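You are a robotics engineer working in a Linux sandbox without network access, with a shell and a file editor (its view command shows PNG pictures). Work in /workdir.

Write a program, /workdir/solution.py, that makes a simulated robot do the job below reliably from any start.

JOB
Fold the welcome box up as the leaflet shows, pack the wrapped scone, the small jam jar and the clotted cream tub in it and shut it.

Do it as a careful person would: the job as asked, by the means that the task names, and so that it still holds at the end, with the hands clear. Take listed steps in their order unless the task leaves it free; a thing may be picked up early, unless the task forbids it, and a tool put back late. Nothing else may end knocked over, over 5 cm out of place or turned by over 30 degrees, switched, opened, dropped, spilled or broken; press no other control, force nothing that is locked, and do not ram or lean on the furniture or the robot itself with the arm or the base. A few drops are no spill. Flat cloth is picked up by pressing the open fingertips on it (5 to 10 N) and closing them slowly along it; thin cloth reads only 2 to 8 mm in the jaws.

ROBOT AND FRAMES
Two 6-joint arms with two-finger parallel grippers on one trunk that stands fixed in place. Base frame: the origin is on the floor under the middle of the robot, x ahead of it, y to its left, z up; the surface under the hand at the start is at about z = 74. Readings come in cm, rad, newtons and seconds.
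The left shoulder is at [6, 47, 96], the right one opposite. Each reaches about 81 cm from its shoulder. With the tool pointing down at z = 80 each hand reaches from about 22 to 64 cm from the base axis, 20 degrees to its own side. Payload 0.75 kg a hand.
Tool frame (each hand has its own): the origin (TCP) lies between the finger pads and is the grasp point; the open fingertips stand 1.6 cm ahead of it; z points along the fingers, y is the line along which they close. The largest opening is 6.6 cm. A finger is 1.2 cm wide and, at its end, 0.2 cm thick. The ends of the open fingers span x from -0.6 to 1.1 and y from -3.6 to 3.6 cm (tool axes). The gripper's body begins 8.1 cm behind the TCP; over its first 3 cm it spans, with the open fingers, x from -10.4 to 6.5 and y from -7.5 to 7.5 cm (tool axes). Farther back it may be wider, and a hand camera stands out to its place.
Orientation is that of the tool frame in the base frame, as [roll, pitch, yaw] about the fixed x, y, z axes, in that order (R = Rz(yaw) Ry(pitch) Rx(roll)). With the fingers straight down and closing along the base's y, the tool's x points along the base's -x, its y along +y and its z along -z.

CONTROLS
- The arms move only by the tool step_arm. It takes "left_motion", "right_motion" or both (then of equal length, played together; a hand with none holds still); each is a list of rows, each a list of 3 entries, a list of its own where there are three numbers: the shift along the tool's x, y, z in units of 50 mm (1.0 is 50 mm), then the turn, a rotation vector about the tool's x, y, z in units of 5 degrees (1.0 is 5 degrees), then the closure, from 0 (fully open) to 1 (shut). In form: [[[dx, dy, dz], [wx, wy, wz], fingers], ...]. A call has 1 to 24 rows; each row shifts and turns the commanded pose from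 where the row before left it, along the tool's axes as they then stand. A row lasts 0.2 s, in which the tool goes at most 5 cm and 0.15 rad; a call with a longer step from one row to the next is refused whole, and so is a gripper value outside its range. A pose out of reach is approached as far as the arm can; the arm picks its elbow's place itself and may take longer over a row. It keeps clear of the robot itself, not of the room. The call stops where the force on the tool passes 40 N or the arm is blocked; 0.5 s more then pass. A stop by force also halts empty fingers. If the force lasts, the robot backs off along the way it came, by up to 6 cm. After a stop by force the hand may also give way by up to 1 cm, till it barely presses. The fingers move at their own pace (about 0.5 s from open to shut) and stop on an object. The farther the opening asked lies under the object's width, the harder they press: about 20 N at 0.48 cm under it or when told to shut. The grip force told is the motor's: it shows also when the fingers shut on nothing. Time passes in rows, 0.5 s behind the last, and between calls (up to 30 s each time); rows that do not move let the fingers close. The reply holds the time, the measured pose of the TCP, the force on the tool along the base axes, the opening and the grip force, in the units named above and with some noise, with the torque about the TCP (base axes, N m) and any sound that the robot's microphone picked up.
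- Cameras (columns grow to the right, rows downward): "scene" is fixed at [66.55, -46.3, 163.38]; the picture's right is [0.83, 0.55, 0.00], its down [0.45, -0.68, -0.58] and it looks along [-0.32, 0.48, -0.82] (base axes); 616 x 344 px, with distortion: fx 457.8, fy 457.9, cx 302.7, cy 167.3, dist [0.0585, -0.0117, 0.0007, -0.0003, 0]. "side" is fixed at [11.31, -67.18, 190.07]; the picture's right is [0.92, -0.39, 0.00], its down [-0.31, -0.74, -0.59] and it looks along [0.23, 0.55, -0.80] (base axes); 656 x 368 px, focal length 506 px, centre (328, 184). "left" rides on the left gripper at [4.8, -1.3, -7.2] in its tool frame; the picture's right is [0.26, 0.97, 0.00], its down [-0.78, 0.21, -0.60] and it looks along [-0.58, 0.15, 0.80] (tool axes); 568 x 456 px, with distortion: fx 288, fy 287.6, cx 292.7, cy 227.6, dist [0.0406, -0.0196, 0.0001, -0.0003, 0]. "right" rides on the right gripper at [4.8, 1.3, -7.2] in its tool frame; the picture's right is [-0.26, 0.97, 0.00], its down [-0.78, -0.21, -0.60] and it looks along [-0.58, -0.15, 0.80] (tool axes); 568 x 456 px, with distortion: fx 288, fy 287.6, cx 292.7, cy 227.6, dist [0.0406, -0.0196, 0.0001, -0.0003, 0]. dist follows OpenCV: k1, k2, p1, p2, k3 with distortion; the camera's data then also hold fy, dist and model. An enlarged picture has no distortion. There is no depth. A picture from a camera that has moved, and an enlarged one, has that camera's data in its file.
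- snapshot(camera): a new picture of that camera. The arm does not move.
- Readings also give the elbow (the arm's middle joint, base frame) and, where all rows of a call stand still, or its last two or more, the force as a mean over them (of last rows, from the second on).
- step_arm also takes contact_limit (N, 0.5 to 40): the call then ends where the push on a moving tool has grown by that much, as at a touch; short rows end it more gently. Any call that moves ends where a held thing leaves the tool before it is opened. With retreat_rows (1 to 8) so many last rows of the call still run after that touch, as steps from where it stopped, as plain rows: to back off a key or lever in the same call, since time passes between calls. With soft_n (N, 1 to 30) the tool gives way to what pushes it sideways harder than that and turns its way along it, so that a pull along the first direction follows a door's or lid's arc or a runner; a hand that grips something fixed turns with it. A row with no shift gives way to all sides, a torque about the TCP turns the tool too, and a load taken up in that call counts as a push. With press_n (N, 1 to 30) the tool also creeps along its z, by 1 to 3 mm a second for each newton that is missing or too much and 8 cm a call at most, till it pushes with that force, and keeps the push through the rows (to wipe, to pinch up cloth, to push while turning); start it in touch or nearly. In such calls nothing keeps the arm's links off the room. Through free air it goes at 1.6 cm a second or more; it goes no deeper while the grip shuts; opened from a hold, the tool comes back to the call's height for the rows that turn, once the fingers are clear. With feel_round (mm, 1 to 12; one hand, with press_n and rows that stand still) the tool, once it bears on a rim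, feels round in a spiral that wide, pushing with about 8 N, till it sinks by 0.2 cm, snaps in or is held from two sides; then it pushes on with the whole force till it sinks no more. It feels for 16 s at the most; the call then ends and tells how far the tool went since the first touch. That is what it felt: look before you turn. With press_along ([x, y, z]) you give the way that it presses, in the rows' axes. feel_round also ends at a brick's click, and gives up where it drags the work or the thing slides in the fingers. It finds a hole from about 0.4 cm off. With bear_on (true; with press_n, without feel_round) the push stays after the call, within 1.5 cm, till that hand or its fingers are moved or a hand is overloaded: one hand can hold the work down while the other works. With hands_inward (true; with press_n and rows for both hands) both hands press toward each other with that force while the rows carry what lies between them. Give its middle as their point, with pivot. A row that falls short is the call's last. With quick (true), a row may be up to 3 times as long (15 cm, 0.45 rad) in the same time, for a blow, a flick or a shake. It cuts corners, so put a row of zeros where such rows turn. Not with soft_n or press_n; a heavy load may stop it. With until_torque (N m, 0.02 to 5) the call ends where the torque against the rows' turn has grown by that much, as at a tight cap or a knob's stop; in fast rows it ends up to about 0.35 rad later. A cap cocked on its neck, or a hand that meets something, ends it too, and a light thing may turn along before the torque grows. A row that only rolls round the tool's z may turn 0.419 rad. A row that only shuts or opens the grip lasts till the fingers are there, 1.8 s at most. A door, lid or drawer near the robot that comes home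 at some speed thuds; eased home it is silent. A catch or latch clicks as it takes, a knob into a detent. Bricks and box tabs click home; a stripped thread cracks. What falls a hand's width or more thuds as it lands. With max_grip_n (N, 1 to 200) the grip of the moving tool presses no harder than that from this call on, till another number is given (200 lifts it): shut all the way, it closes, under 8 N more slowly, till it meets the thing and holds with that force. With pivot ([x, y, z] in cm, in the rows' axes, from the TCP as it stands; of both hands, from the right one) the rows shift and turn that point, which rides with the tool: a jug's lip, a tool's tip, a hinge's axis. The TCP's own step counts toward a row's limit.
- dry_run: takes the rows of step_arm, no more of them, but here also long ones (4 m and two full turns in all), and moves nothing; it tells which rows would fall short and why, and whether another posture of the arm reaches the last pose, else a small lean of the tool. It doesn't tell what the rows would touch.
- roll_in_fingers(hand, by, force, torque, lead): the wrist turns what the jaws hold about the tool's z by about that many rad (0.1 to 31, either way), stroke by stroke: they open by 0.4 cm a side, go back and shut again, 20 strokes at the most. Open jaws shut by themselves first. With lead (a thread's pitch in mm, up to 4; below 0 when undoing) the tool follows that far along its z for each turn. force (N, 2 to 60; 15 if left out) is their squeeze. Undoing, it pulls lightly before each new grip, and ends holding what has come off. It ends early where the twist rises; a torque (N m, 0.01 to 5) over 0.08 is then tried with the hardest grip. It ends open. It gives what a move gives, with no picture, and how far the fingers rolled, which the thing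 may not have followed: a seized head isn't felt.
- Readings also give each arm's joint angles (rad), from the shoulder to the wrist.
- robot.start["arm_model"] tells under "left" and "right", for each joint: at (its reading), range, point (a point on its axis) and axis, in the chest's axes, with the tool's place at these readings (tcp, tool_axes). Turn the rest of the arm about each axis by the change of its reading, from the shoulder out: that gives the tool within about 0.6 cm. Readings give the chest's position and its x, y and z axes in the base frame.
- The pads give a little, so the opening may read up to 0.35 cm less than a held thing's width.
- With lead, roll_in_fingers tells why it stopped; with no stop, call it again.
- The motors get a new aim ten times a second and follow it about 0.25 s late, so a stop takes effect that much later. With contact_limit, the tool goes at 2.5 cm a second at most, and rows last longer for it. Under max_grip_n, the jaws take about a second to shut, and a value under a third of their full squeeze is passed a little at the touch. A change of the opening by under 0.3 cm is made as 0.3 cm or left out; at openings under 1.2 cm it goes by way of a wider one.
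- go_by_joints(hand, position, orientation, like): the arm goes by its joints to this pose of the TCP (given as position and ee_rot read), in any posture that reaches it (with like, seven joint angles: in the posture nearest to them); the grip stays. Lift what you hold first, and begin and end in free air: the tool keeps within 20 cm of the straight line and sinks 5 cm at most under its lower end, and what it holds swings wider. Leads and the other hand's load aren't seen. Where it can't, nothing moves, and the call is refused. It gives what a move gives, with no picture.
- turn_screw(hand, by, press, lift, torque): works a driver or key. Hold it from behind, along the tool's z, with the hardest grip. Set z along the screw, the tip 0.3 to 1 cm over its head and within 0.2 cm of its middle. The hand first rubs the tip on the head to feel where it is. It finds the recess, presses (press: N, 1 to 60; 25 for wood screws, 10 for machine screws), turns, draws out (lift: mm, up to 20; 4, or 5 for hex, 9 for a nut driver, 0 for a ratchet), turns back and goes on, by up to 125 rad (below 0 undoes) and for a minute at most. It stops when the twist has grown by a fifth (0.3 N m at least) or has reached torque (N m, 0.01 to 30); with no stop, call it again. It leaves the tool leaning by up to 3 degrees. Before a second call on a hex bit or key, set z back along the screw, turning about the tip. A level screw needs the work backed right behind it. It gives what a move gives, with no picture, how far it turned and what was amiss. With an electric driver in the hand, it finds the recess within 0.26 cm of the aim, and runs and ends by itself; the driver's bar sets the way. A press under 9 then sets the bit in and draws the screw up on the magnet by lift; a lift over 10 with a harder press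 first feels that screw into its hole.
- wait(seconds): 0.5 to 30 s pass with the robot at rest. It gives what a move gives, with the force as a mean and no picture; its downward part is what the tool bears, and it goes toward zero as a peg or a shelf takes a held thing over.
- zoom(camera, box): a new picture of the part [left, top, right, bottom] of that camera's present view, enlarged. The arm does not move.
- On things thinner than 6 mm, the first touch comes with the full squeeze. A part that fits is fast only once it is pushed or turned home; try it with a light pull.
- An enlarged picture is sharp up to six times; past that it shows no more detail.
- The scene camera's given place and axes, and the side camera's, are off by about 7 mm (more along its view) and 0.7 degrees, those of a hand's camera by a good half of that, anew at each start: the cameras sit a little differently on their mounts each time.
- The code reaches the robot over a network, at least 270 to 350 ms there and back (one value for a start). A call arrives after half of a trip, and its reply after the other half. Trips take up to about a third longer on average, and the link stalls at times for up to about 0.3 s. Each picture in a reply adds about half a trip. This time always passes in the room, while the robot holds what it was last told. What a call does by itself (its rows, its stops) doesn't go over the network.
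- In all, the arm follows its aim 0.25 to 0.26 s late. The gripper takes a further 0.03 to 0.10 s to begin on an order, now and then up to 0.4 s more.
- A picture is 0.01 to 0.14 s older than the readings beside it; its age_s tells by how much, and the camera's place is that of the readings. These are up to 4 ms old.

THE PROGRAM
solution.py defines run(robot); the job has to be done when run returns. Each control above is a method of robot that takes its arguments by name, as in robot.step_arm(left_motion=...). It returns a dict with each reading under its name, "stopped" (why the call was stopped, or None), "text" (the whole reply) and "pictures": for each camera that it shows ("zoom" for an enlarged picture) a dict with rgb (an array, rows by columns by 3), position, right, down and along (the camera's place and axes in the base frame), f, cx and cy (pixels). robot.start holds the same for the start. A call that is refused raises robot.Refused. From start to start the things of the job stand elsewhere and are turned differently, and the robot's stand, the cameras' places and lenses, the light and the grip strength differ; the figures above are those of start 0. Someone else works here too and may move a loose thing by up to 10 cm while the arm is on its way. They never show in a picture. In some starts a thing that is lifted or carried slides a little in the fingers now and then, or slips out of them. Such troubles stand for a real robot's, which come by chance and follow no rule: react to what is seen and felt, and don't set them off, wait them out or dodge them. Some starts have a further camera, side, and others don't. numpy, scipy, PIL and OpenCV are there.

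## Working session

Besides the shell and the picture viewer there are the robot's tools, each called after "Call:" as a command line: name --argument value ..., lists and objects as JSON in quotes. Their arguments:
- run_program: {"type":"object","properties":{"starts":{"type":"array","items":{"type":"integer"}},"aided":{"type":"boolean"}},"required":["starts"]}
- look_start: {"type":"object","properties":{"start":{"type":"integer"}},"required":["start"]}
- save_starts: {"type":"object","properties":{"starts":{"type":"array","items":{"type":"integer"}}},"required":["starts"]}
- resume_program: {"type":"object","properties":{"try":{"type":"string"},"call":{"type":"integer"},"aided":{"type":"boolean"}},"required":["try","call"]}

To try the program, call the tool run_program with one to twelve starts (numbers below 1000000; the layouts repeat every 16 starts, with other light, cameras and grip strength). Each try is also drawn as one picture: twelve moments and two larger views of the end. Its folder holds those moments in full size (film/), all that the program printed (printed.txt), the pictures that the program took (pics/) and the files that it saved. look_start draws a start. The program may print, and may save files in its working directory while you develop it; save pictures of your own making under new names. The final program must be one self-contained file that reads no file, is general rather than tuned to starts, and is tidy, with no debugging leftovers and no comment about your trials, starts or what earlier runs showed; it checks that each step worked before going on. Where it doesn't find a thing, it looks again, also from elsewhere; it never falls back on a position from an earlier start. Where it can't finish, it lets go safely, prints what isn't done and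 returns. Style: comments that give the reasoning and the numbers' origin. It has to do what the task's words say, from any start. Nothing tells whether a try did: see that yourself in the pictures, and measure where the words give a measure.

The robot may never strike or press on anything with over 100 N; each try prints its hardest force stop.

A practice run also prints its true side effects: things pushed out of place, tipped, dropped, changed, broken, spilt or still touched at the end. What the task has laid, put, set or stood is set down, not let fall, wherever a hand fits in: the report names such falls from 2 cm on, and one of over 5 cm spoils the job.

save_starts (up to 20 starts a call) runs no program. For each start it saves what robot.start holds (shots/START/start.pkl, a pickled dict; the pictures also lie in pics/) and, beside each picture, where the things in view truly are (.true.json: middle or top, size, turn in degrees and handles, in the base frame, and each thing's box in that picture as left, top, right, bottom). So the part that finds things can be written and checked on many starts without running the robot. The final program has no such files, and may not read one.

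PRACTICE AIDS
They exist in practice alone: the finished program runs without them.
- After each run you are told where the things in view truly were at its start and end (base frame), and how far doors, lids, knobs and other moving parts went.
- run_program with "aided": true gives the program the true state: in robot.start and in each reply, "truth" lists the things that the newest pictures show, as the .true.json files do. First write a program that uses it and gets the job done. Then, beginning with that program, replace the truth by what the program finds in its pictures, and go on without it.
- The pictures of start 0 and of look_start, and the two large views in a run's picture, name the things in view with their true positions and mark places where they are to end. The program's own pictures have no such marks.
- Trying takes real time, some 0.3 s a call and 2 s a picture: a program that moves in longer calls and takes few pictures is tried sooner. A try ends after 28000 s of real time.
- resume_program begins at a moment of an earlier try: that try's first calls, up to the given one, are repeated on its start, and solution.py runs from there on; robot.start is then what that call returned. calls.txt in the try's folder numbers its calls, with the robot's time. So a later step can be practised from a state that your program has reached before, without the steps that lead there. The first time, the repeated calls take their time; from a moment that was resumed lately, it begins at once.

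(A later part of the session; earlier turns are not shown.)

```bash
cd /workdir; cat src/p6_job.py
```

```text
# ---------------------------------------------------------------- the job

HOLD_N = 17.0
GRIP_Z = 1.1
LOCKED = {"front": 90, "top": 90, "inner": 90}
# A crease's stiffness (N cm / rad for each cm of its length). Held at an angle, it comes to
# rest at KEEP times that angle less SLACK degrees, within some seconds.
CREASE, KEEP, SLACK = 0.95, 0.623, 4.3


def spring(angle, length):
    """The torque (N cm) that holds a crease at this angle a moment after it got there."""
    return CREASE * length * min(1, angle / 20)


def spatula(arm, heading, turn=0.0):
    """Open fingers, one over the other, leant as far as the lower one clears the table."""
    return about(UP, np.radians(turn)) @ tool_axes(heading, 0, 55 * arm.side)


def lower(axes):
    return -np.sign(axes[2, 1])


def through(*states, step=7.0):
    """Fold angles, in small steps through the given ones."""
    out = [np.array(states[0], float)]
    for a, b in zip(states, states[1:]):
        count = int(np.abs(np.subtract(b, a)).sum() / step) + 1
        out += list(np.linspace(a, b, count + 1)[1:])
    return out


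def over(xy, heading, lean, height, width=OPEN, shut=False):
    """Fingertips level on both sides of a point, the hand leant back from its heading."""
    R = about(UP, np.radians(heading)) @ tool_axes(0, -lean)
    return Way(np.array([*xy, TABLE + height]) - R @ TIP, R, width, shut=shut)


def side_place(s):
    """Where the box stands while a side is folded: both hands stay clear of the platform and the leaflet."""
    return Box(37.25 - 1.75 * s, 5, 0)


def bearing(arm, xy):
    to = np.asarray(xy) - arm.chain.points[1][:2]
    return np.degrees(np.arctan2(to[1], to[0]))


class Job(Scout):
    def hold(self, arm, at, lean, width=OPEN):
        """Presses the box down on the table with both fingertips."""
        def tips(height, newtons=0.0):
            return self.box.touch(np.array([*at, BOARD + height]), UP, leaning(arm, lean), width, 0, newtons)
        self.bring({arm: tips(2)})
        self.rig.move(arm, tips(0), tips(0, HOLD_N), speed=0.8)

    def let_go(self, arm, wider, back):
        way = arm.way()
        wide = Way(way.p, way.R, way.width + wider)
        self.rig.move(arm, wide, wide, wide, wide.back(back))

    def pinch(self, arm, newtons):
        width = self.rig.squeeze(arm, newtons)
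        if not 0.08 < width < 0.7:
            raise Trouble("the fingers missed the card")
        return width

    # ------------------------------------------------------------ moving the box

    def carry(self, arm, goal, lift=0.4):
        """Slides the gripped box to the goal."""
        start, way = self.box, arm.way()
        at, axes = start.local(way.p), start.axes.T @ way.R

        def held(f, height):
            box = Box(*(start.origin + f * (goal.origin - start.origin))[:2], start.yaw + f * (goal.yaw - start.yaw))
            return Way(box.point(at) + UP * height, box.axes @ axes, way.width, shut=True)

        self.rig.move(arm, *[held(f, lift) for f in np.linspace(0, 1, 5)], held(1, 0), speed=1.2)
        self.box = Box(*goal.origin[:2], goal.yaw, start.folds)

    def grip_ear(self, s):
        """Pinches a flat back ear across its width, one fingertip in the slit beside the back wall.
        The slit is too narrow to aim at. So the fingers are set as a gauge, the outer one nudges
        the ear's edge, and the inner one, which is then over the slit, is let down."""
        arm = self.left
        self.put_aside(self.right)
        for width in (4.83, 4.88, 4.78) * 2:
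            def outer(x, z, tilt, newtons=0):
                return self.box.way((s * x, 9.6, z), tool_axes(-90 * s, s * tilt), width, 1, -UP * newtons)
            self.bring({arm: outer(14.3, 1, 5)})
            self.rig.move(arm, outer(14.3, 0, 5), outer(14.3, 0, 5, 4), speed=0.4)
            floor = self.tip_of(arm, 1)[2]
            self.rig.move(arm, outer(14.3, floor + 0.2, 5), outer(13.4, floor + 0.12, 5), speed=0.3)
            x = s * self.tip_of(arm, 1)[0] - 0.3
            self.rig.move(arm, outer(x, floor, 5), outer(x, floor, 5, 3), outer(x, floor, 0, 6), speed=0.2)
            if self.tip_of(arm, -1)[2] < floor + 0.22 and abs(self.rig.squeeze(arm, 12) - 4.67) < 0.15:
                self.box = Box(*self.box.point((self.tip_of(arm, 1)[0] - s * 13.59, 0, 0))[:2], self.box.yaw, self.box.folds)
                return
            say(self, 'missed', arm, 1)
            self.release(arm)
            self.look(arm, near=(6 * s, 6))
        raise Trouble("the flat box could not be gripped")

    def grip_side(self, arm, s, along, lean):
        """Pinches a standing side by its faces and holds it upright: a crease that is pulled open,
        if only by the box's weight, stays open."""
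        name = NEAR_FAR[s] + " side"

        def pinch(angle, width, shut=False):
            return self.box.way(self.box.but(**{name: angle}).on(name, (s * 11.5, along, BOARD / 2)),
                                leaning(arm, lean, s * (90 - angle)), width, shut=shut)

        way = pinch(self.box.folds[name], 3.0)
        self.put_aside(self.other(arm))
        self.bring({arm: way.back(4.0)})
        self.rig.move(arm, way, speed=1.5)
        width = self.pinch(arm, 12)
        self.rig.move(arm, pinch(90, width, True), speed=1.0)
        self.box = self.box.but(**{name: min(90.5, self.box.folds[name] + 1)})

    def place_box(self, goal, slack):
        """Takes the box to where both hands can work on it, unless it is within so many cm of there."""
        if np.linalg.norm(goal.origin - self.box.origin) < slack and abs(self.box.yaw) < 3 * slack:
            return
        standing = [s for s in (-1, 1) if self.box.folds[NEAR_FAR[s] + " side"] > 75]
        if standing:
            self.grip_side(self.left, standing[0], 2, 15)
        else:
            self.grip_ear(min(self.sides(), key=lambda s: self.box.folds[NEAR_FAR[s] + " side"] > 12))
        self.carry(self.left, goal)
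        self.let_go(self.left, 2.5 if standing else 0.6, 4)
        self.look(self.left)

    def sides(self):
        """Both sides, the near one first unless the hand would meet the robot's platform there."""
        return (-1, 1) if self.box.point((-14.3, 9.6, 0))[0] > NEAR_X + 5.5 else (1, -1)

    # ------------------------------------------------------------ folding

    def tilt_side(self, s):
        """Turns the gripped ear, and the side with it, about the side's crease; the table holds the base level."""
        goal = side_place(s)
        if max(self.box.folds[name + " side"] for name in NEAR_FAR.values()) > 75:
            self.place_box(goal, 1.5)
        self.grip_ear(s)
        if np.linalg.norm(goal.origin - self.box.origin) > 1.5 or abs(self.box.yaw) > 4:
            self.carry(self.left, goal)
        way, pivot = self.left.way(), self.box.point((s * SIDE_X, 0, AXIS_Z))
        ways = []
        for angle in np.arange(0, 51, 5):
            turn = about(self.box.axes @ Y, -s * np.radians(angle))
            ways.append(Way(pivot + turn @ (way.p - pivot) + UP * 0.2 * min(1, angle / 20), turn @ way.R, way.width, shut=True))
        self.rig.move(self.left, *ways, speed=0.6)
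        self.rig.rest(4)
        self.rig.move(self.left, *ways[:4:-1], speed=1.2)
        self.let_go(self.left, 0.6, 3.0)

    def sweep_ways(self, panel, edge, axes, start, end, length):
        """Waypoints that fold a raised panel with the inner face of an open finger, 1 cm beyond its edge."""
        _, _, crease, out = PANELS[panel]
        out = np.array([*out, 0.0])
        finger, radius = np.sign(axes[:, 1] @ out), (np.array(edge) - crease) @ out[:2]
        slope = np.degrees(np.arctan2(-axes[:, 2] @ out, -axes[2, 2])) + 4
        flat, ways = np.array([*edge, 0.0]), []
        for a in np.linspace(start, end, int((end - start) / 7) + 2):
            along, across = cosd(a) * out + sind(a) * UP, cosd(a) * UP - sind(a) * out
            b = max(a, 90 - slope)
            at = self.box.but(**{panel: a}).on(panel, flat) - 1.0 * (cosd(b) * out + sind(b) * UP)
            at[2] = max(at[2], 0.4 + corner(axes)[2])
            torque = spring(a, length) * min(1, (a - start) / 25)
            ways.append(self.box.way(at, axes, OPEN, finger, across * torque / (radius - 0.6) - 2 * along * (a < 70)))
        return [ways[0].moved(self.box.axes @ out * 1.5)] + ways

    def push_through(self, arm, ways, speed=0.5, waits=0, talk=0, **options):
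        """Pushes through the waypoints while the other hand holds the box down. Both arms yield
        by about 0.3 cm a newton: the holding one leans against the push, and what both still
        give is measured and made up for."""
        holder, lag = self.other(arm), np.zeros(3)
        start, hold = holder.tip(), holder.push
        n = 4 if talk else 6
        for part in [ways[k:k + n] for k in range(0, len(ways), n)] + [ways[-1:]] * waits:
            moved = (holder.tip() - start) * (1, 1, 0)
            if np.linalg.norm(moved) > 1.5:
                raise Trouble("the box slid away")
            shift = moved + lag
            steps = arm.line([Way(way.p + shift, way.R, way.width, way.push) for way in part], speed)
            self.rig.play({arm: steps, holder: [(holder.q, holder.closure, hold - push * (1, 1, 0))
                                                for _, _, push in steps]}, **options)
            if len(part) == 1:
                self.rig.rest(1.5)
            lag += 0.6 * (part[-1].p + (holder.tip() - start) * (1, 1, 0) - arm.pose()[0])
            lag /= max(1, np.linalg.norm(lag) / 0.7)
            if talk: say(self, 'g%.0f' % (self.rig.reply[arm.name + '_grip_force']), arm, 1)
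        return hold

    def sweep(self, arm, ways, waits=3, back=10):
        self.retreat(arm, ways, self.push_through(arm, ways, waits=waits), back)

    def retreat(self, arm, ways, hold, back=10):
        holder, away = self.other(arm), [way.moved(0) for way in ways[:-back:-2]]
        steps = arm.line(away + [away[-1].moved(UP * 3)], 2.0)
        self.rig.play({arm: steps, holder: [(holder.q, holder.closure, hold)]})

    def fold_side(self, s):
        """From 140 degrees on, the ears' lower corners meet the base. It takes some 80 N cm to get past that."""
        arm, name, axes = self.left, NEAR_FAR[s] + " side", leaning(self.left, 22)
        self.place_box(side_place(s), 3)
        self.put_aside(arm)
        self.hold(self.right, (-2 * s, -2), 33)
        self.look(arm)
        ways = self.sweep_ways(name, (13.78 * s, 2.5), axes, self.box.folds[name] - 2, 138, 15.6)
        self.bring({arm: ways[0]})
        start, finger = self.right.tip(), np.sign(s * axes[0, 1])
        hold = self.push_through(arm, ways)
        for newtons in np.arange(13, 31, 2.5):
            tip = self.tip_of(arm, finger) - (self.right.tip() - start) @ self.box.axes * (1, 1, 0) - corner(axes)
            inward, up = SIDE_X - s * tip[0], tip[2] - AXIS_Z
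            angle = 180 - np.degrees(np.arctan2(up, inward) - AXIS_Z / np.hypot(up, inward))
            if angle > 152.5:
                break
            last, down = arm.way(), self.box.axes @ (-s * 0.25 * X - UP)
            self.rig.play({arm: arm.line([Way(last.p + 0.12 * (down - s * 0.3 * self.box.axes @ X), last.R, OPEN, down * newtons)]),
                           self.right: [(self.right.q, self.right.closure, hold - down * (1, 1, 0) * newtons * 0.5)]})
        self.rig.rest(6)
        say(self, 'held', arm, finger)
        self.retreat(arm, ways, hold)
        self.release(self.right)

    def ear_ways(self, arm, s, e, end=150):
        """The ear is pushed by the outer finger, which goes round it: first its face, then its edge, then its back."""
        name, ways = f"{NEAR_FAR[s]} {FRONT_BACK[e]} ear", []
        start = self.box.folds[name]
        for a, in through((start - 25,), (end,), step=10):
            at, normal = self.box.but(**{name: a, NEAR_FAR[s] + " side": 90}).outside(name, (s * 10.9, e * (EAR_Y + 4.4)))
            axes = leaning(arm, np.interp(a, (0, 60), (0, 33)), -s * 26 * max(0, -cosd(a)))
            ways.append(self.box.touch(at, normal, axes, np.interp(a, (0, 70), (OPEN, 1.5)), np.sign(s * axes[0, 1]), 0.7 * (a > start)))
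        return ways

    def fold_ear(self, s, e):
        """The other hand holds the side upright, for the ear's push would lean it in at first and out later."""
        arm, holder = (self.left, self.right) if e > 0 else (self.right, self.left)
        self.grip_side(holder, s, -3.0 * e, 22)
        goal = Box(37.7 - 1.8 * s, 3, 0)
        if np.linalg.norm(goal.origin - self.box.origin) > 1.2 or abs(self.box.yaw) > 3:
            self.carry(holder, goal)
        self.bear_down(holder)
        self.look(arm)
        ways = self.ear_ways(arm, s, e)
        self.bring({arm: ways[0]})
        self.sweep(arm, ways, 2, 8)
        self.let_go(holder, 2.5, 4)

    def bear_down(self, arm, newtons=10):
        way = arm.way()
        self.rig.move(arm, Way(way.p, way.R, way.width, -UP * newtons, True))

    def slip_under(self, arm, at, axes, goal):
        """The other hand lifts one end of the box by its near side, and lays it down on this hand's lower finger."""
        holder = self.other(arm)
        self.grip_side(holder, -1, -2.0 if holder is self.left else 5.8, 15)
        self.carry(holder, goal)
        self.look(arm, near=np.multiply(at, 0.6))
        down, way = holder.way(), self.box.way((*at, 0.6), axes, OPEN, lower(axes))
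        end = np.sign(at[1])
        pivot, tip_up = self.box.point((0, -end * WALL_Y, 0)), about(self.box.axes @ X, end * np.radians(11))
        self.rig.move(holder, Way(pivot + tip_up @ (down.p - pivot) + UP * 0.3, tip_up @ down.R, down.width, shut=True), speed=1.5)
        self.bring({arm: way.moved(-4.5 * unit(way.R[:, 2] * (1, 1, 0)))})
        self.rig.settle(arm)
        self.rig.move(arm, way, speed=1.5)
        self.rig.move(holder, down.moved(0), speed=1.0)
        self.let_go(holder, 2.5, 4)

    def lever(self, arm, panel, flat, axes, names, states, newtons):
        """Waypoints at which the lower fingertip pushes a panel's outside through these fold angles."""
        ways = []
        for state in states:
            at, normal = self.box.but(**dict(zip(names, state))).outside(panel, flat)
            at[2] = max(at[2], 0.6)
            ways.append(self.box.touch(at, normal, axes, OPEN, lower(axes), newtons(*state)))
        return ways

    def hold_for_front(self):
        self.place_box(Box(37.5, -6, 0), 3)
        self.put_aside(self.right)
        self.hold(self.left, (-2.3, 1.5), 28, 4.0)
        self.look(self.right, near=(0, -6))

    def raise_front(self):
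        """Pushed at its end, the front would fold at its first crease only. So the inner wall is
        pinched and turned up, which bends the front into a hook, and then the wall is raised."""
        arm, flat = self.right, (2.8, -(INNER_Y + 2.8))

        def pinch(front, inner, width, shut=False, pull=0, finger=lower(spatula(arm, 0))):
            at = self.box.but(front=front, top=6, inner=inner).on("inner", (*flat, BOARD / 2))
< truncated 26 characters >es(0, 0, front + 6 + inner - 90)
            return self.box.way(at, axes, width, 0 if shut else finger, -Y * pull, shut)

        now = (19, 10)
        if self.box.folds["front"] + self.box.folds["inner"] < 40:
            self.slip_under(arm, flat, spatula(arm, 0), Box(37.5, -6, 0))
            self.hold(self.left, (-2.3, 1.5), 28, 4.0)
            self.rig.move(arm, pinch(*now, OPEN), pinch(*now, 1.3), speed=0.8)
        else:
            self.hold_for_front()
            now = self.box.folds["front"], self.box.folds["top"] + self.box.folds["inner"] - 6
            self.bring({arm: pinch(*now, 3.0, False, 0, 0).back(4.5)})
            self.rig.move(arm, pinch(*now, 3.0, False, 0, 0), speed=1.0)
        width = self.pinch(arm, 20)
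        say(self, 'pinched', arm)
        self.rig.move(arm, *[pinch(*state, width, True, 3) for state in through(now, (8, 98))], speed=0.5)
        self.rig.rest(5)
        say(self, 'hook', arm)
        self.rig.move(arm, *[pinch(*state, width, True) for state in through((8, 98), (52, 57))], speed=0.5)
        self.rig.rest(4)
        say(self, 'wall', arm)
        self.rig.move(arm, pinch(36, 57, width, True), speed=1.0)
        self.let_go(arm, 2.5, 4)
        self.release(self.left)

    def roll_front(self):
        """One fingertip, which does not slip, brings the wall up and the hook over the ears. Then the fingers shut on both walls."""
        self.hold_for_front()
        arm, now, u, ways = self.right, self.box.folds, 2.0, []
        for front, top, inner, lean, width in through((now["front"] - 5, now["top"], now["inner"] - 5, 28, 5.4), (52, 6, 78, 25, 5.4), (83, 8, 86, 20, 5.4),
                                                      (87, 35, 90, 10, 5.4), (88, 60, 90, 3, 3.3), (90, 90, 90, 0, 1.3), step=5):
            at = self.box.but(front=front, top=max(top, now["top"]), inner=inner).outside("inner", (u, -(INNER_Y + 3.6)))[0]
            ways.append(self.box.way(at, tool_axes(0, 0, -lean), width, 1))
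        self.bring({arm: ways[0].moved(-2 * self.box.axes @ Y)})
        self.rig.move(arm, ways[0], speed=1.0)
        self.push_through(arm, ways, max_grip_n=30)
        width = self.rig.squeeze(arm, 20)
        say(self, 'squeezed', arm, 1)
        if width < 0.4:
            raise Trouble("the front did not come up")
        self.box = self.box.but(**LOCKED)
        self.seat_front()

    def seat_front(self):
        """The pinch leaves the wall's top slanting, with the tabs over their slots. It is eased, so
        that the inner wall can slide, while the other hand presses the tabs into the slots' mouths.
        They snap home at up to 25 N; if one hand is not enough, both press."""
        left, right = self.left, self.right

        def ridge(arm, z, newtons=0):
            return self.box.way((-6.5 * arm.side, -7.6, z), leaning(arm, 20, -15 * arm.side), 0.0, 0, -UP * newtons)

        self.release(left, 6)
        self.rig.move(left, ridge(left, 8.5))
        self.rig.settle(left)
        self.rig.move(left, ridge(left, 5.9), ridge(left, 5.8, 8), speed=0.6)
        self.rig.squeeze(right, 6)
        self.rig.heard = ""
        for newtons in (14, 20):
            self.rig.move(left, ridge(left, 5.7, newtons), speed=0.4)
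            self.rig.rest(1.5)
            say(self, 'N%d' % newtons, right, 1)
        self.let_go(right, 2.5, 7)
        self.rig.rest(1)
        say(self, 'open', left)
        if "click" not in self.rig.heard:
            self.bring({right: ridge(right, 8)})
            self.rig.settle(right)
            self.rig.move(right, ridge(right, 5.8), speed=0.6)
            for newtons in (7, 14, 21):
                self.rig.move(right, ridge(right, 5.7, newtons), speed=0.4)
                self.rig.rest(1.5)
                say(self, 'R%d' % newtons, right)
                if "click" in self.rig.heard:
                    break
            self.release(right, 3)
        self.release(left, 3)

    def fold_wing(self, s):
        arm, name = self.left, NEAR_FAR[s] + " wing"
        axes, flat = spatula(arm, 90 + 90 * s, -10 * s), (s * (WING_X + 3.2), 24.6)
        self.slip_under(arm, flat, axes, Box(36.5 - 2 * s, -11, 0))
        self.hold(self.right, (-1.5 * s, 20), 30)
        self.sweep(arm, self.lever(arm, name, flat, axes, (name,), through((10,), (168,)), lambda a: spring(a, 14) / 3.2 + 5 * max(0, (a - 120) / 50)))
        self.release(self.right)

    def fold_flap(self):
        arm, flat = self.left, (0, FLAP_Y + 2.6)

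        def pinch(back, lid, flap, width, shut=False, pull=0):
            at = self.box.but(back=back, lid=lid, flap=flap).on("flap", (*flat, BOARD / 2))
            return self.box.way(at, tool_axes(0, 0, 90 - back - lid - flap), width, 0 if shut else lower(spatula(arm, 0)), Y * pull, shut)

        self.slip_under(arm, flat, spatula(arm, 0), Box(35.5, 5, 0))
        self.hold(self.right, (0, -1), 38)
        self.rig.move(arm, pinch(12, 6, 17, OPEN), pinch(12, 6, 17, 1.3), speed=0.8)
        width = self.pinch(arm, 20)
        say(self, 'pinched', arm)
        self.rig.move(arm, *[pinch(*state, width, True, 3) for state in through((12, 6, 17), (3, 1, 108))], speed=0.5)
        self.rig.rest(5)
        say(self, 'hook', arm)
        self.rig.move(arm, *[pinch(*state, width, True) for state in through((3, 1, 108), (20, 6, 75), (66, 6, 62))], speed=0.7)
        self.rig.rest(4)
        say(self, 'wall', arm)
        self.rig.move(arm, *[pinch(*state, width, True) for state in through((66, 6, 62), (30, 3, 62))], speed=1.5)
        self.let_go(arm, 2.5, 4)
        self.release(self.right)

    # ------------------------------------------------------------ the food

    def grasp(self, arm, name, at, lean):
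        """The heading at which the hand reaches a thing standing there, with its fingers clear of the others; or None."""
        others = [place for other, place in self.food.items() if other != name]
        for heading in bearing(arm, at) + np.array([0, 20, -20, 40, -40, 60, -60, 80, -80]):
            way = over(at, heading, lean, GRIP_Z)
            fingers = [way.p + way.R @ (TIP + (0, s * 3.9, 0)) for s in (-1, 1)]
            if (distances(fingers, others).min() > 3.8 and np.linalg.norm(way.p - 20 * way.R[:, 2] - arm.chain.points[1]) < 57.5
                    and arm.posture(way) is not None):
                return heading
        return None

    def pick(self, arm, name, lean):
        """Looks again from right above the thing, for it may have been moved, and takes it gently."""
        self.put_aside(self.other(arm))
        for attempt in range(4):
            heading = self.grasp(arm, name, self.food[name], lean)
            if heading is None:
                raise Trouble(f"the {name} is out of reach")
            self.bring({arm: over(self.food[name], heading, lean, 7.0)})
            score, at = spot(self.scan(arm), name, self.food[name], 12)
            say(self, '%s %.2f off %s' % (name, score, np.round(at - self.food[name], 1)))
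            if score < 0.6:
                raise Trouble(f"the {name} is not where it was")
            moved, self.food[name] = np.linalg.norm(at - self.food[name]), at
            if moved < 1.5:
                break
        self.rig.move(arm, over(at, heading, lean, 4.3), speed=1.5)
        self.rig.settle(arm)
        self.rig.move(arm, over(at, heading, lean, GRIP_Z), speed=1.0)
        # Soft food keeps a dent from 7 N on.
        if abs(self.rig.squeeze(arm, 4) - FOOD[name][2]) > 0.6:
            raise Trouble(f"the fingers missed the {name}")
        return heading

    def transfer(self, arm, name, lean, goal, heading, floor):
        """Carries a thing as low as what lies between allows, in case it slips, and sets it down."""
        first = self.pick(arm, name, lean)
        count = int(np.linalg.norm(goal - self.food[name]) / 2) + 2
        path, rims = np.linspace(self.food[name], goal, count), outline_points(self.box)
        others = [place for other, place in self.food.items() if other != name]
        lifts = np.select([distances(path, rims[rims[:, 2] > TABLE + 1]) < 7, distances(path, others) < 7], [6.5, 4.0], 1.3)
        lifts[-1] = max(lifts[-1], 6.5 * (floor > 0))
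        ways = [over(xy, turn, lean, GRIP_Z + lift, arm.width, True)
                for xy, turn, lift in zip(path, np.linspace(first, heading, count), ndimage.maximum_filter1d(lifts, 3))]

        def down(height, width):
            return over(goal, heading, lean, floor + GRIP_Z + height, width, width == arm.width)

        self.carried = arm
        self.rig.move(arm, *ways, speed=2.2)
        self.rig.move(arm, down(1.3, arm.width), speed=1.5)
        self.rig.settle(arm)
        self.rig.move(arm, down(0.15, arm.width), speed=0.6)
        self.carried = None
        if abs(self.rig.opening(arm) - FOOD[name][2]) > 0.6:
            raise Trouble(f"the {name} slipped from the fingers")
        wide = down(0.15, min(OPEN, arm.width + 1.0))
        self.rig.move(arm, wide, wide, wide, wide.moved(UP * 6.5), speed=1.5)
        self.food[name] = goal

    def park(self, name):
        """Sets a thing down on bare table beyond the box's room or, from where only the left
        hand reaches it, at a place that both hands reach."""
        others = [place for other, place in self.food.items() if other != name] + list(outline_points(self.box))
        # The places nearest to the box's room and well inside the table come first.
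        spots = sorted(np.mgrid[54:67:1.5, -34:-13:1.5].reshape(2, -1).T, key=lambda at: at[0] + abs(at[1] + 25) + 9 * (at[1] < -26))
        spots += list(np.mgrid[52:47:-2, -2:-9:-2].reshape(2, -1).T)
        spots = [at for at, gap in zip(spots, distances(spots, others))
                 if gap > 7 and self.bare[np.linalg.norm(MAP[..., :2] - at, axis=2) < 3.5].mean() > 0.9]
        for arm, lean in [(self.right, lean) for lean in (10, 20, 27, 34)] + [(self.left, lean) for lean in (27, 34)]:
            for at in spots if self.grasp(arm, name, self.food[name], lean) is not None else []:
                heading = self.grasp(arm, name, at, lean)
                if heading is not None:
                    return self.transfer(arm, name, lean, at, heading, 0.0)
        raise Trouble(f"there is no place to move the {name} to")

    def pack(self, name):
        """The things stand clear of the wings, which come down along the sides, and of each other's fingers."""
        u, v, turn = {"scone": (-3.5, 2.2, 0), "jar": (3.6, 2.5, 0), "tub": (0, -3.1, 90)}[name]
        self.place_box(Box(35.5, 5, 0), 3)
        if self.grasp(self.right, name, self.food[name], 20) is None:
            self.park(name)
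        self.transfer(self.right, name, 20, self.box.point((u, v, 0))[:2], self.box.yaw + turn, BOARD)
        score, at = spot(self.rig.picture(self.right), name, self.food[name], 2.5, BOARD)
        say(self, '%s in the box %.2f off %s' % (name, score, np.round(at - self.food[name], 1)))
        del self.food[name]

    # ------------------------------------------------------------ shutting

    def on_lid(self, arm, back, lid, newtons, short=4.5):
        at, normal = self.box.but(back=back, lid=lid).outside("lid", (0, FLAP_Y - short))
        lean = np.interp(back + lid, (100, 150), (60, 42)) if arm is self.left else 25
        return self.box.touch(at, normal, leaning(arm, lean), 0.0, 0, newtons)

    def lower_lid(self):
        left, right = self.left, self.right

        def ridge(z, newtons=0):
            return self.box.way((0, -7.85, z), leaning(right, 45), 0.0, 0, -UP * newtons)

        self.place_box(Box(35.5, 5, 0), 3)
        self.put_aside(left)
        self.bring({right: ridge(7.5)})
        self.rig.settle(right)
        self.rig.move(right, ridge(5.9), ridge(5.9, 12), speed=0.8)
        self.look(left)
        now = self.box.folds
        ways = [self.on_lid(left, back, lid, 1.5) for back, lid in through((now["back"] - 3, now["lid"]), (88, max(8, now["lid"])), (90, max(52, now["lid"])), step=4)]
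        self.bring({left: ways[0].moved(8 * self.box.axes @ Y)})
        self.rig.move(left, ways[0], speed=1.0)
        self.push_through(left, ways, speed=0.8)
        self.rig.move(right, ridge(5.9), ridge(7), ridge(9).moved(-5 * self.box.axes @ Y), speed=1.5)
        self.rig.move(left, self.on_lid(left, 90, 58, 1.5), self.on_lid(left, 90, 64, 1.5), speed=0.8)
        self.box = self.box.but(back=89.5, lid=64)
        self.look(right, outcomes=[{"lid": 64, "flap": now["flap"]}])
        self.tuck()

    def tuck(self):
        left, right, (lid, flap) = self.left, self.right, (self.box.folds[name] for name in ("lid", "flap"))

        def astride(lid, flap, newtons=0.0, less=0.0):
            box = self.box.but(back=89, lid=lid, flap=flap)
            upper, under = box.outside("lid", (3, FLAP_Y - 3.0))[0], box.outside("flap", (3, FLAP_Y + 2.7))[0]
            across = upper - under
            return self.box.way(upper, tool_axes(0, 0, -np.degrees(np.arctan2(across[2], across[1]))),
                                np.linalg.norm(across) - less, 1, Y * newtons - UP)

        def on_top(lid, lean, newtons=1.0):
            return self.box.way(self.box.but(back=89, lid=lid).outside("lid", (3, FLAP_Y - 3.0))[0], tool_axes(0, 0, -lean), OPEN, 1, -UP * newtons)

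        def behind(gap, newtons=0.0):
            at, normal = self.box.but(back=89).outside("back", (1, WALL_Y + 4.0))
            return self.box.touch(at + gap * normal, normal, leaning(left, 40), 5.0, 0, newtons)

        self.bring({right: on_top(lid - 10, 8, 0)})
        self.rig.settle(right)
        self.rig.move(right, on_top(68, 8), speed=0.6, max_grip_n=20)
        say(self, 'took', right, 1)
        self.rig.move(left, left.way().back(3), behind(3.5).moved(UP * 4), behind(1.5), speed=2.0)
        self.rig.settle(left)
        self.rig.move(left, behind(0, 1), speed=0.5)
        say(self, 'behind', left)
        self.rig.move(right, astride(68, flap - 5), speed=0.6)
        say(self, 'near', right, -1)
        for path in (((68, flap), (68, 110)), ((68, 110), (78, 107))):
            states = through(*path, step=8)
            force = [5 * (b - flap) / (110 - flap) for a, b in states]
            self.rig.play({left: sum((left.line([behind(0, 1 + f)]) for f in force[-1:]), []),
                           right: right.line([astride(*state, f, 0.03 * f) for state, f in zip(states, force)], 0.6)})
            say(self, 'bent', right, -1)
        self.rig.play({left: left.line([behind(0, 1)]), right: right.line([astride(78, 85), on_top(78, 18)], 0.6)})
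        say(self, 'in', right, 1)
        for lid in (84, 89, 91, 92):
            self.rig.move(right, on_top(lid, 18, 3), speed=0.4)
            say(self, 'l%.0f' % lid, right, 1)
        self.rig.rest(4)
        self.release(right, 5)
        say(self, 'free')
        self.rig.move(left, behind(3), behind(3).moved(UP * 6))
        self.box = self.box.but(back=89, lid=91)
```

```bash
cd /workdir; cat src/p5_look.py src/p7_plan.py dev/body.py dev/build.py
```

```text
# ---------------------------------------------------------------- looking

X, Y = np.eye(3)[:2]


def corner(axes):
    """How far the lower corner of a fingertip, 1 cm wide, lies under its middle."""
    return UP * 0.5 * abs(axes[2, 0])


def leaning(arm, away, lean_x=0.0):
    """Fingers closing across the box, the hand leant toward its own arm's side, out of the other's way."""
    return tool_axes(90 * arm.side, lean_x, away * arm.side)


def distances(points, others):
    """How far each point is from the nearest of the others, seen from above."""
    others = np.array([other[:2] for other in others]).reshape(-1, 2)
    return np.linalg.norm(np.array(points)[:, None, :2] - others, axis=2).min(1, initial=np.inf)


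def viewpoint(arm, other, axes, points, clear, nearness):
    """Where the open hand, turned like this and so many cm over the table, sees these points
    best. Gives the view's worth and the waypoint, which is None if there is no such place."""
    hull, (balls, radii) = HULL @ axes.T, other.balls(other.q)
    places = np.mgrid[22:48:2.0, -36:40:2.0, 0:15:3.0].reshape(3, -1).T + UP * (TABLE + clear - hull[:, 2].min())
    places = places[(places[:, 0] + hull[:, 0].min() > NEAR_X) & (places[:, 0] + hull[:, 0].max() < FAR_X)
                    & (np.linalg.norm(places - 20 * axes[:, 2] - arm.chain.points[1], axis=1) < 57)]
    gaps = np.linalg.norm(places[:, None, None] + (HAND[:, :3] @ axes.T)[:, None] - balls, axis=3) - HAND[:, 3:] - radii
    places, (eye, camera) = places[np.all(gaps > 4, (1, 2))], arm.mount
    sight = (points - places[:, None]) @ axes - eye
    local, passing = sight @ camera, eye + sight * (TIP[2] - eye[2]) / np.maximum(sight[..., 2:], 0.1)
    # A point has to lie well inside the picture, and over the fingertips or between them.
    seen = ((np.abs(local[..., 0]) < 0.85 * local[..., 2]) & (np.abs(local[..., 1]) < 0.65 * local[..., 2])
            & ((passing[..., 0] > 1.8) | (np.abs(passing[..., 1]) < 2.6)))
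    worth = np.sum(seen / np.maximum(np.linalg.norm(sight, axis=2), 22) ** nearness, 1)
    for k in np.argsort(-worth)[:8]:
        way = Way(places[k], axes, OPEN)
        q = arm.posture(way)
        if seen[k].mean() > 0.15 and q is not None and arm.gap(q, other) > 3:
            return worth[k], way
    return 0, None


class Scout:
    """Moves the hands about and finds out where things are."""

    def __init__(self, robot):
        self.rig = Rig(robot)
        self.left, self.right = self.rig.arms
        self.box = Box(38, 15, 0)
        self.food = dict.fromkeys(FOOD)           # what is still to be packed, and where it stands
        self.bare = np.zeros(MAP.shape[:2], bool)  # where the table's wood was seen

    def other(self, arm):
        return self.right if arm is self.left else self.left

    def headroom(self):
        return max(9.0, outline_points(self.box)[:, 2].max() - TABLE + 3.5)

    def bring(self, goals):
        """Takes the hands to their waypoints, over everything that stands on the table."""
        def raised(way):
            return way.moved(UP * max(0, TABLE + self.headroom() + extent(way.p, way.R)[1]))

        ups = {arm: arm.line([raised(arm.way())]) for arm in goals if raised(arm.way()).p[2] > arm.way().p[2] + 0.5}
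        self.rig.play(ups)
        self.rig.swing({arm: raised(way) for arm, way in goals.items()})
        self.rig.play({arm: arm.line([way], 2.0) for arm, way in goals.items() if raised(way).p[2] > way.p[2]})

    def put_aside(self, *arms):
        ways = {arm: Box(0, 0, 0).way((36, 32 * arm.side, 25), leaning(arm, 10), OPEN) for arm in arms}
        self.bring({arm: way for arm, way in ways.items() if np.linalg.norm(way.p - arm.way().p) > 1})

    def release(self, arm, by=2.0):
        way = arm.way()
        self.rig.move(arm, way.moved(0), way.moved(UP * by))

    def tip_of(self, arm, finger):
        p, R = arm.pose()
        return self.box.local(p + R @ (TIP + (0, finger * self.rig.opening(arm) / 2, 0)))

    def views_of_blank(self, arm, box):
        """Views from postures like those of the job: heading, and lean forward and to the arm's side."""
        self.put_aside(self.other(arm))
        views = []
        for heading, lean_x, away in ((-90, 0, 20), (-90, 25, 0), (0, 0, -15), (0, -25, 0), (0, 0, 0), (0, 20, 10), (0, 0, 40),
                                      (45, -20, 20), (90, 0, 25), (90, 0, 50), (180, 0, 30)):
            axes = tool_axes(heading * arm.side, lean_x, away * arm.side)
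            _, way = viewpoint(arm, self.other(arm), axes, outline_points(box)[::6], 7, 0.5)
            if way is None:
                continue
            with suppress(Stopped):
                self.rig.swing({arm: way})
            picture = self.rig.picture(arm)
            seen, _ = search_box(picture, box, 5, 10)
            covariance = locate_camera(picture, seen)
            if covariance is not None:
                views.append((arm, arm.read.copy(), (seen.local(picture.p), seen.axes.T @ picture.R), covariance))
        return views

    def survey(self):
        """The readings are degrees off. The flat blank, whose outline is known, serves to calibrate them."""
        for _ in range(3):
            box, _ = search_box(self.rig.picture(), self.box, 22, 44)
            views = [self.views_of_blank(arm, box) for arm in self.rig.arms]
            say(self, 'views %s' % list(map(len, views)))
            if min(map(len, views)) >= 4:
                self.box, misfits = calibrate(sum(views, []), box)
                say(self, 'misfits %s' % np.round(misfits, 1))
                # If the blank was moved meanwhile, the views contradict each other.
                if np.mean(misfits < 3) > 0.8:
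                    return
            self.put_aside(*self.rig.arms)
        raise Trouble("the flat box was not found")

    def feel_fingers(self, arm):
        """Pictures tell the fingers' reach to some millimetres only; a touch tells it to a fraction of one."""
        def tips(height, newtons=0):
            return self.box.touch(np.array([-2, -2, BOARD + height]), UP, axes, 0.0, 0, newtons)

        axes = leaning(arm, 25)
        self.put_aside(self.other(arm))
        self.bring({arm: tips(2)})
        self.rig.move(arm, tips(0), tips(0, 6), speed=0.5)
        arm.longer += (self.tip_of(arm, 0) - corner(axes) - BOARD)[2] / -axes[2, 2]
        self.release(arm)

    def scan(self, arm):
        picture = self.rig.picture(arm)
        self.bare |= sample(picture.kind, picture.project(MAP)) < -0.5
        return picture

    def view(self, arm, points, higher=0):
        """A picture of these points from the best place that the arm can reach."""
        _, way = max((viewpoint(arm, self.other(arm), tool_axes(0, lean_x, away * arm.side), points, self.headroom() + 1 + higher, 1.0)
                      for lean_x, away in ((0, 25), (-20, 20), (20, 25), (0, 45))), key=lambda view: view[0])
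        with suppress(Stopped):
            self.bring({arm: way} if way else {})
        return self.scan(arm)

    def look(self, *arms, outcomes=({},), near=(0, 0)):
        """Updates the box from these arms' cameras, looking most at a place on it. outcomes are
        the folds that the last step may have left, the likeliest first."""
        guesses = [self.box.but(**folds) for folds in (*outcomes, {})]
        # The wall's top is too narrow to be told from the inner wall.
        worked = [name for name in outcomes[-1] if name != "top"]
        wanted = CARRIES[:, np.isin(list(PANELS), worked)].any(1)[EDGE_PANEL]
        for higher in (0, 5, 10):
            points = outline_points(guesses[0])
            points = np.vstack([points[distances(points, [guesses[0].point((*near, 0))]) < 16][::5], points[wanted][::2]])
            pictures = []
            for arm in arms:
                if len(arms) > 1:
                    self.put_aside(self.other(arm))
                pictures.append(self.view(arm, points, higher))
            # Somebody may have moved the box, so it is also searched for.
            box, share = track(pictures, guesses + [search_box(pictures[0], guess, 13, 16)[0] for guess in guesses], worked)
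            note(self, pictures, box, share, worked)
            if share > 0.45:
                self.box = box
                return
            scene = self.rig.picture()
            guesses = [search_box(scene, guess, 20, 30)[0] for guess in guesses]
        raise Trouble("the box was lost from sight")

    def find_food(self):
        best = dict.fromkeys(self.food, (0, None))
        for arm, middle in ((self.right, (38, -22)), (self.right, (56, -18)), (self.right, (50, 0)), (self.left, (52, 2)),
                            (self.left, (32, 0)), (self.right, (48, -38))):
            self.put_aside(self.other(arm))
            picture = self.view(arm, np.mgrid[-10:11:4, -14:15:4, 0:1].reshape(3, -1).T + (*middle, TABLE), 4)
            best = {name: max(best[name], spot(picture, name, middle, 26), key=lambda found: found[0]) for name in best}
            say(self, 'food %s' % {k: (round(float(s), 2), None if a is None else a.round(1).tolist()) for k, (s, a) in best.items()})
            if middle[0] > 50 and all(score > 0.7 for score, _ in best.values()):
                break
        scene = self.rig.picture() if any(score < 0.45 for score, _ in best.values()) else None
        for name, (score, at) in best.items():
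            if score < 0.45:
                score, at = spot(scene, name, (45, -10), 35)
            if score < 0.3:
                raise Trouble(f"the {name} was not found")
            self.food[name] = at

    # ------------------------------------------------------------ the plan

    carried = None
    prepared = False

    def prepare(self):
        """The right camera sees a blank that lies far to the left too poorly for a good calibration."""
        self.look(self.left)
        self.feel_fingers(self.left)
        if self.box.origin[1] > 13:
            self.place_box(side_place(-1), 0)
            self.survey()
            self.feel_fingers(self.left)
        self.feel_fingers(self.right)
        self.prepared = True

    def steps(self):
        """What is left to do, in the leaflet's order: a name, the action, and the folds that it may leave."""
        folds = self.box.folds
        if folds["flap"] < 40:
            for name, (x, y) in sorted(self.food.items(), key=lambda item: -item[1][0]):
                # The box and the hands need the table up to here.
                if x < (53 if y < -12 else 56):
                    yield f"move the {name} out of the way", partial(self.park, name), None
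        if not self.prepared:
            yield "calibrate the arms", self.prepare, [{}]
        if folds["front"] != 90:
            for s in sorted(self.sides(), key=lambda s: folds[NEAR_FAR[s] + " side"] < 14):
                side, ears = NEAR_FAR[s] + " side", [f"{NEAR_FAR[s]} {end} ear" for end in FRONT_BACK.values()]
                if folds[side] < 14:
                    yield "lift the " + side, partial(self.tilt_side, s), [{side: 23}]
                if folds[side] < 83:
                    yield "fold the " + side, partial(self.fold_side, s), [{side: 93} | dict.fromkeys(ears, -42),
                                                                           {side: 70} | dict.fromkeys(ears, 0.1)]
            for s, e in ((1, -1), (1, 1), (-1, 1), (-1, -1)):
                side, ear = NEAR_FAR[s] + " side", f"{NEAR_FAR[s]} {FRONT_BACK[e]} ear"
                if folds[ear] < 78:
                    yield "fold the " + ear, partial(self.fold_ear, s, e), [{ear: 90.1}, {ear: 30}]
            if folds["front"] < 17 or folds["inner"] < 35:
                yield "raise the front", self.raise_front, [dict(zip(LOCKED, state)) for state in ((25, 2, 54), (10, 2, 10))]
            yield "lock the front", self.roll_front, [LOCKED, dict(zip(LOCKED, (52, 35, 79)))]
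        if folds["flap"] < 40:
            for s in (-1, 1):
                wing = NEAR_FAR[s] + " wing"
                if folds[wing] < 80:
                    yield "fold the " + wing, partial(self.fold_wing, s), [{wing: 102}, {wing: 50}]
            yield "fold the lid's flap", self.fold_flap, [{"back": 25, "lid": 3, "flap": 59}, {"back": 3, "lid": 1, "flap": 30}]
        for name in self.food:
            yield "pack the " + name, partial(self.pack, name), None
        if folds["back"] + folds["lid"] < 170:
            yield "shut the box", self.lower_lid, [{"back": 88, "lid": 92}, {"back": 55, "lid": 55}, {"back": 55, "lid": 20}]

    def withdraw(self):
        """Lets go of whatever the hands hold or touch, and draws them back the way that they point."""
        for arm in self.rig.arms:
            with suppress(Stopped, Trouble):
                way, arm.width = arm.way(), self.rig.opening(arm)
                if arm is self.carried and arm.width > 3:
                    self.rig.move(arm, way.moved(UP * (TABLE + GRIP_Z + BOARD - arm.tip()[2])), speed=0.8, contact_limit=8)
            with suppress(Stopped, Trouble):
                self.let_go(arm, min(1.5, OPEN - arm.width), 3)
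        self.carried = None

    def attempt(self, name, action, outcomes):
        """Does a step and looks what came of it."""
        try:
            action()
        except (Stopped, Trouble) as trouble:
            say(self, '! %s' % trouble)
            self.withdraw()
            if outcomes is None:
                self.find_food()
            else:
                outcomes = [{}] + outcomes
        if outcomes is not None:
            self.look(self.left, self.right, outcomes=outcomes, near=(0, 8 * (self.box.folds["front"] == 90)))
        # A front that is not locked springs back by some 40 degrees.
        if self.box.folds["front"] > 78:
            self.box = self.box.but(**LOCKED)

    def work(self):
        self.survey()
        self.find_food()
        tries = Counter()
        while step := next(self.steps(), None):
            tries[step[0]] += 1
            if tries[step[0]] > 4:
                raise Trouble("could not " + step[0])
            self.attempt(*step)
def run(robot):
    import traceback
    j = begin(robot)
    if STATE: j.survey = (lambda first=[1], f=j.survey: first.pop() if first else f()); j.find_food = (lambda first=[1], f=j.find_food: first.pop() if first else f())
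    try: j.work(); print('DONE', end=' ')
    except SystemExit: print('stop', end=' ')
    except Exception as e:
        print('FAILED', repr(e), traceback.format_exc().split('\n')[-4][-70:]); log(traceback.format_exc())
    j.__dict__.pop('survey', 0); j.__dict__.pop('find_food', 0); mark(j, 'end')
    print('#%d t=%.0f' % (j.rig.robot.n, j.rig.reply['time_s']))
"""usage: [STOP=step] build.py body.py [try call]  -> solution.py (dev)"""
import sys,glob,base64,pickle,os
os.chdir('/workdir')
def source(body,state=''):
    s=''.join(open(f).read() for f in sorted(glob.glob('src/p[1-8]*.py')))
    return s+open('dev/real.py').read()+'\nSTATE = %r\nSTOP = %r\n'%(state,os.environ.get('STOP'))+open(body).read()
if __name__=='__main__':
    state=''
    if len(sys.argv)>2:
        d=glob.glob('runs/'+sys.argv[2]+'*')[0]; blob=open(f'{d}/state_{sys.argv[3]}.pkl','rb').read(); state=base64.b64encode(blob).decode()
        print('resume',os.path.basename(d),'call',pickle.loads(blob)[0])
    s=source(sys.argv[1],state); compile(s,'solution.py','exec'); open('solution.py','w').write(s)
```

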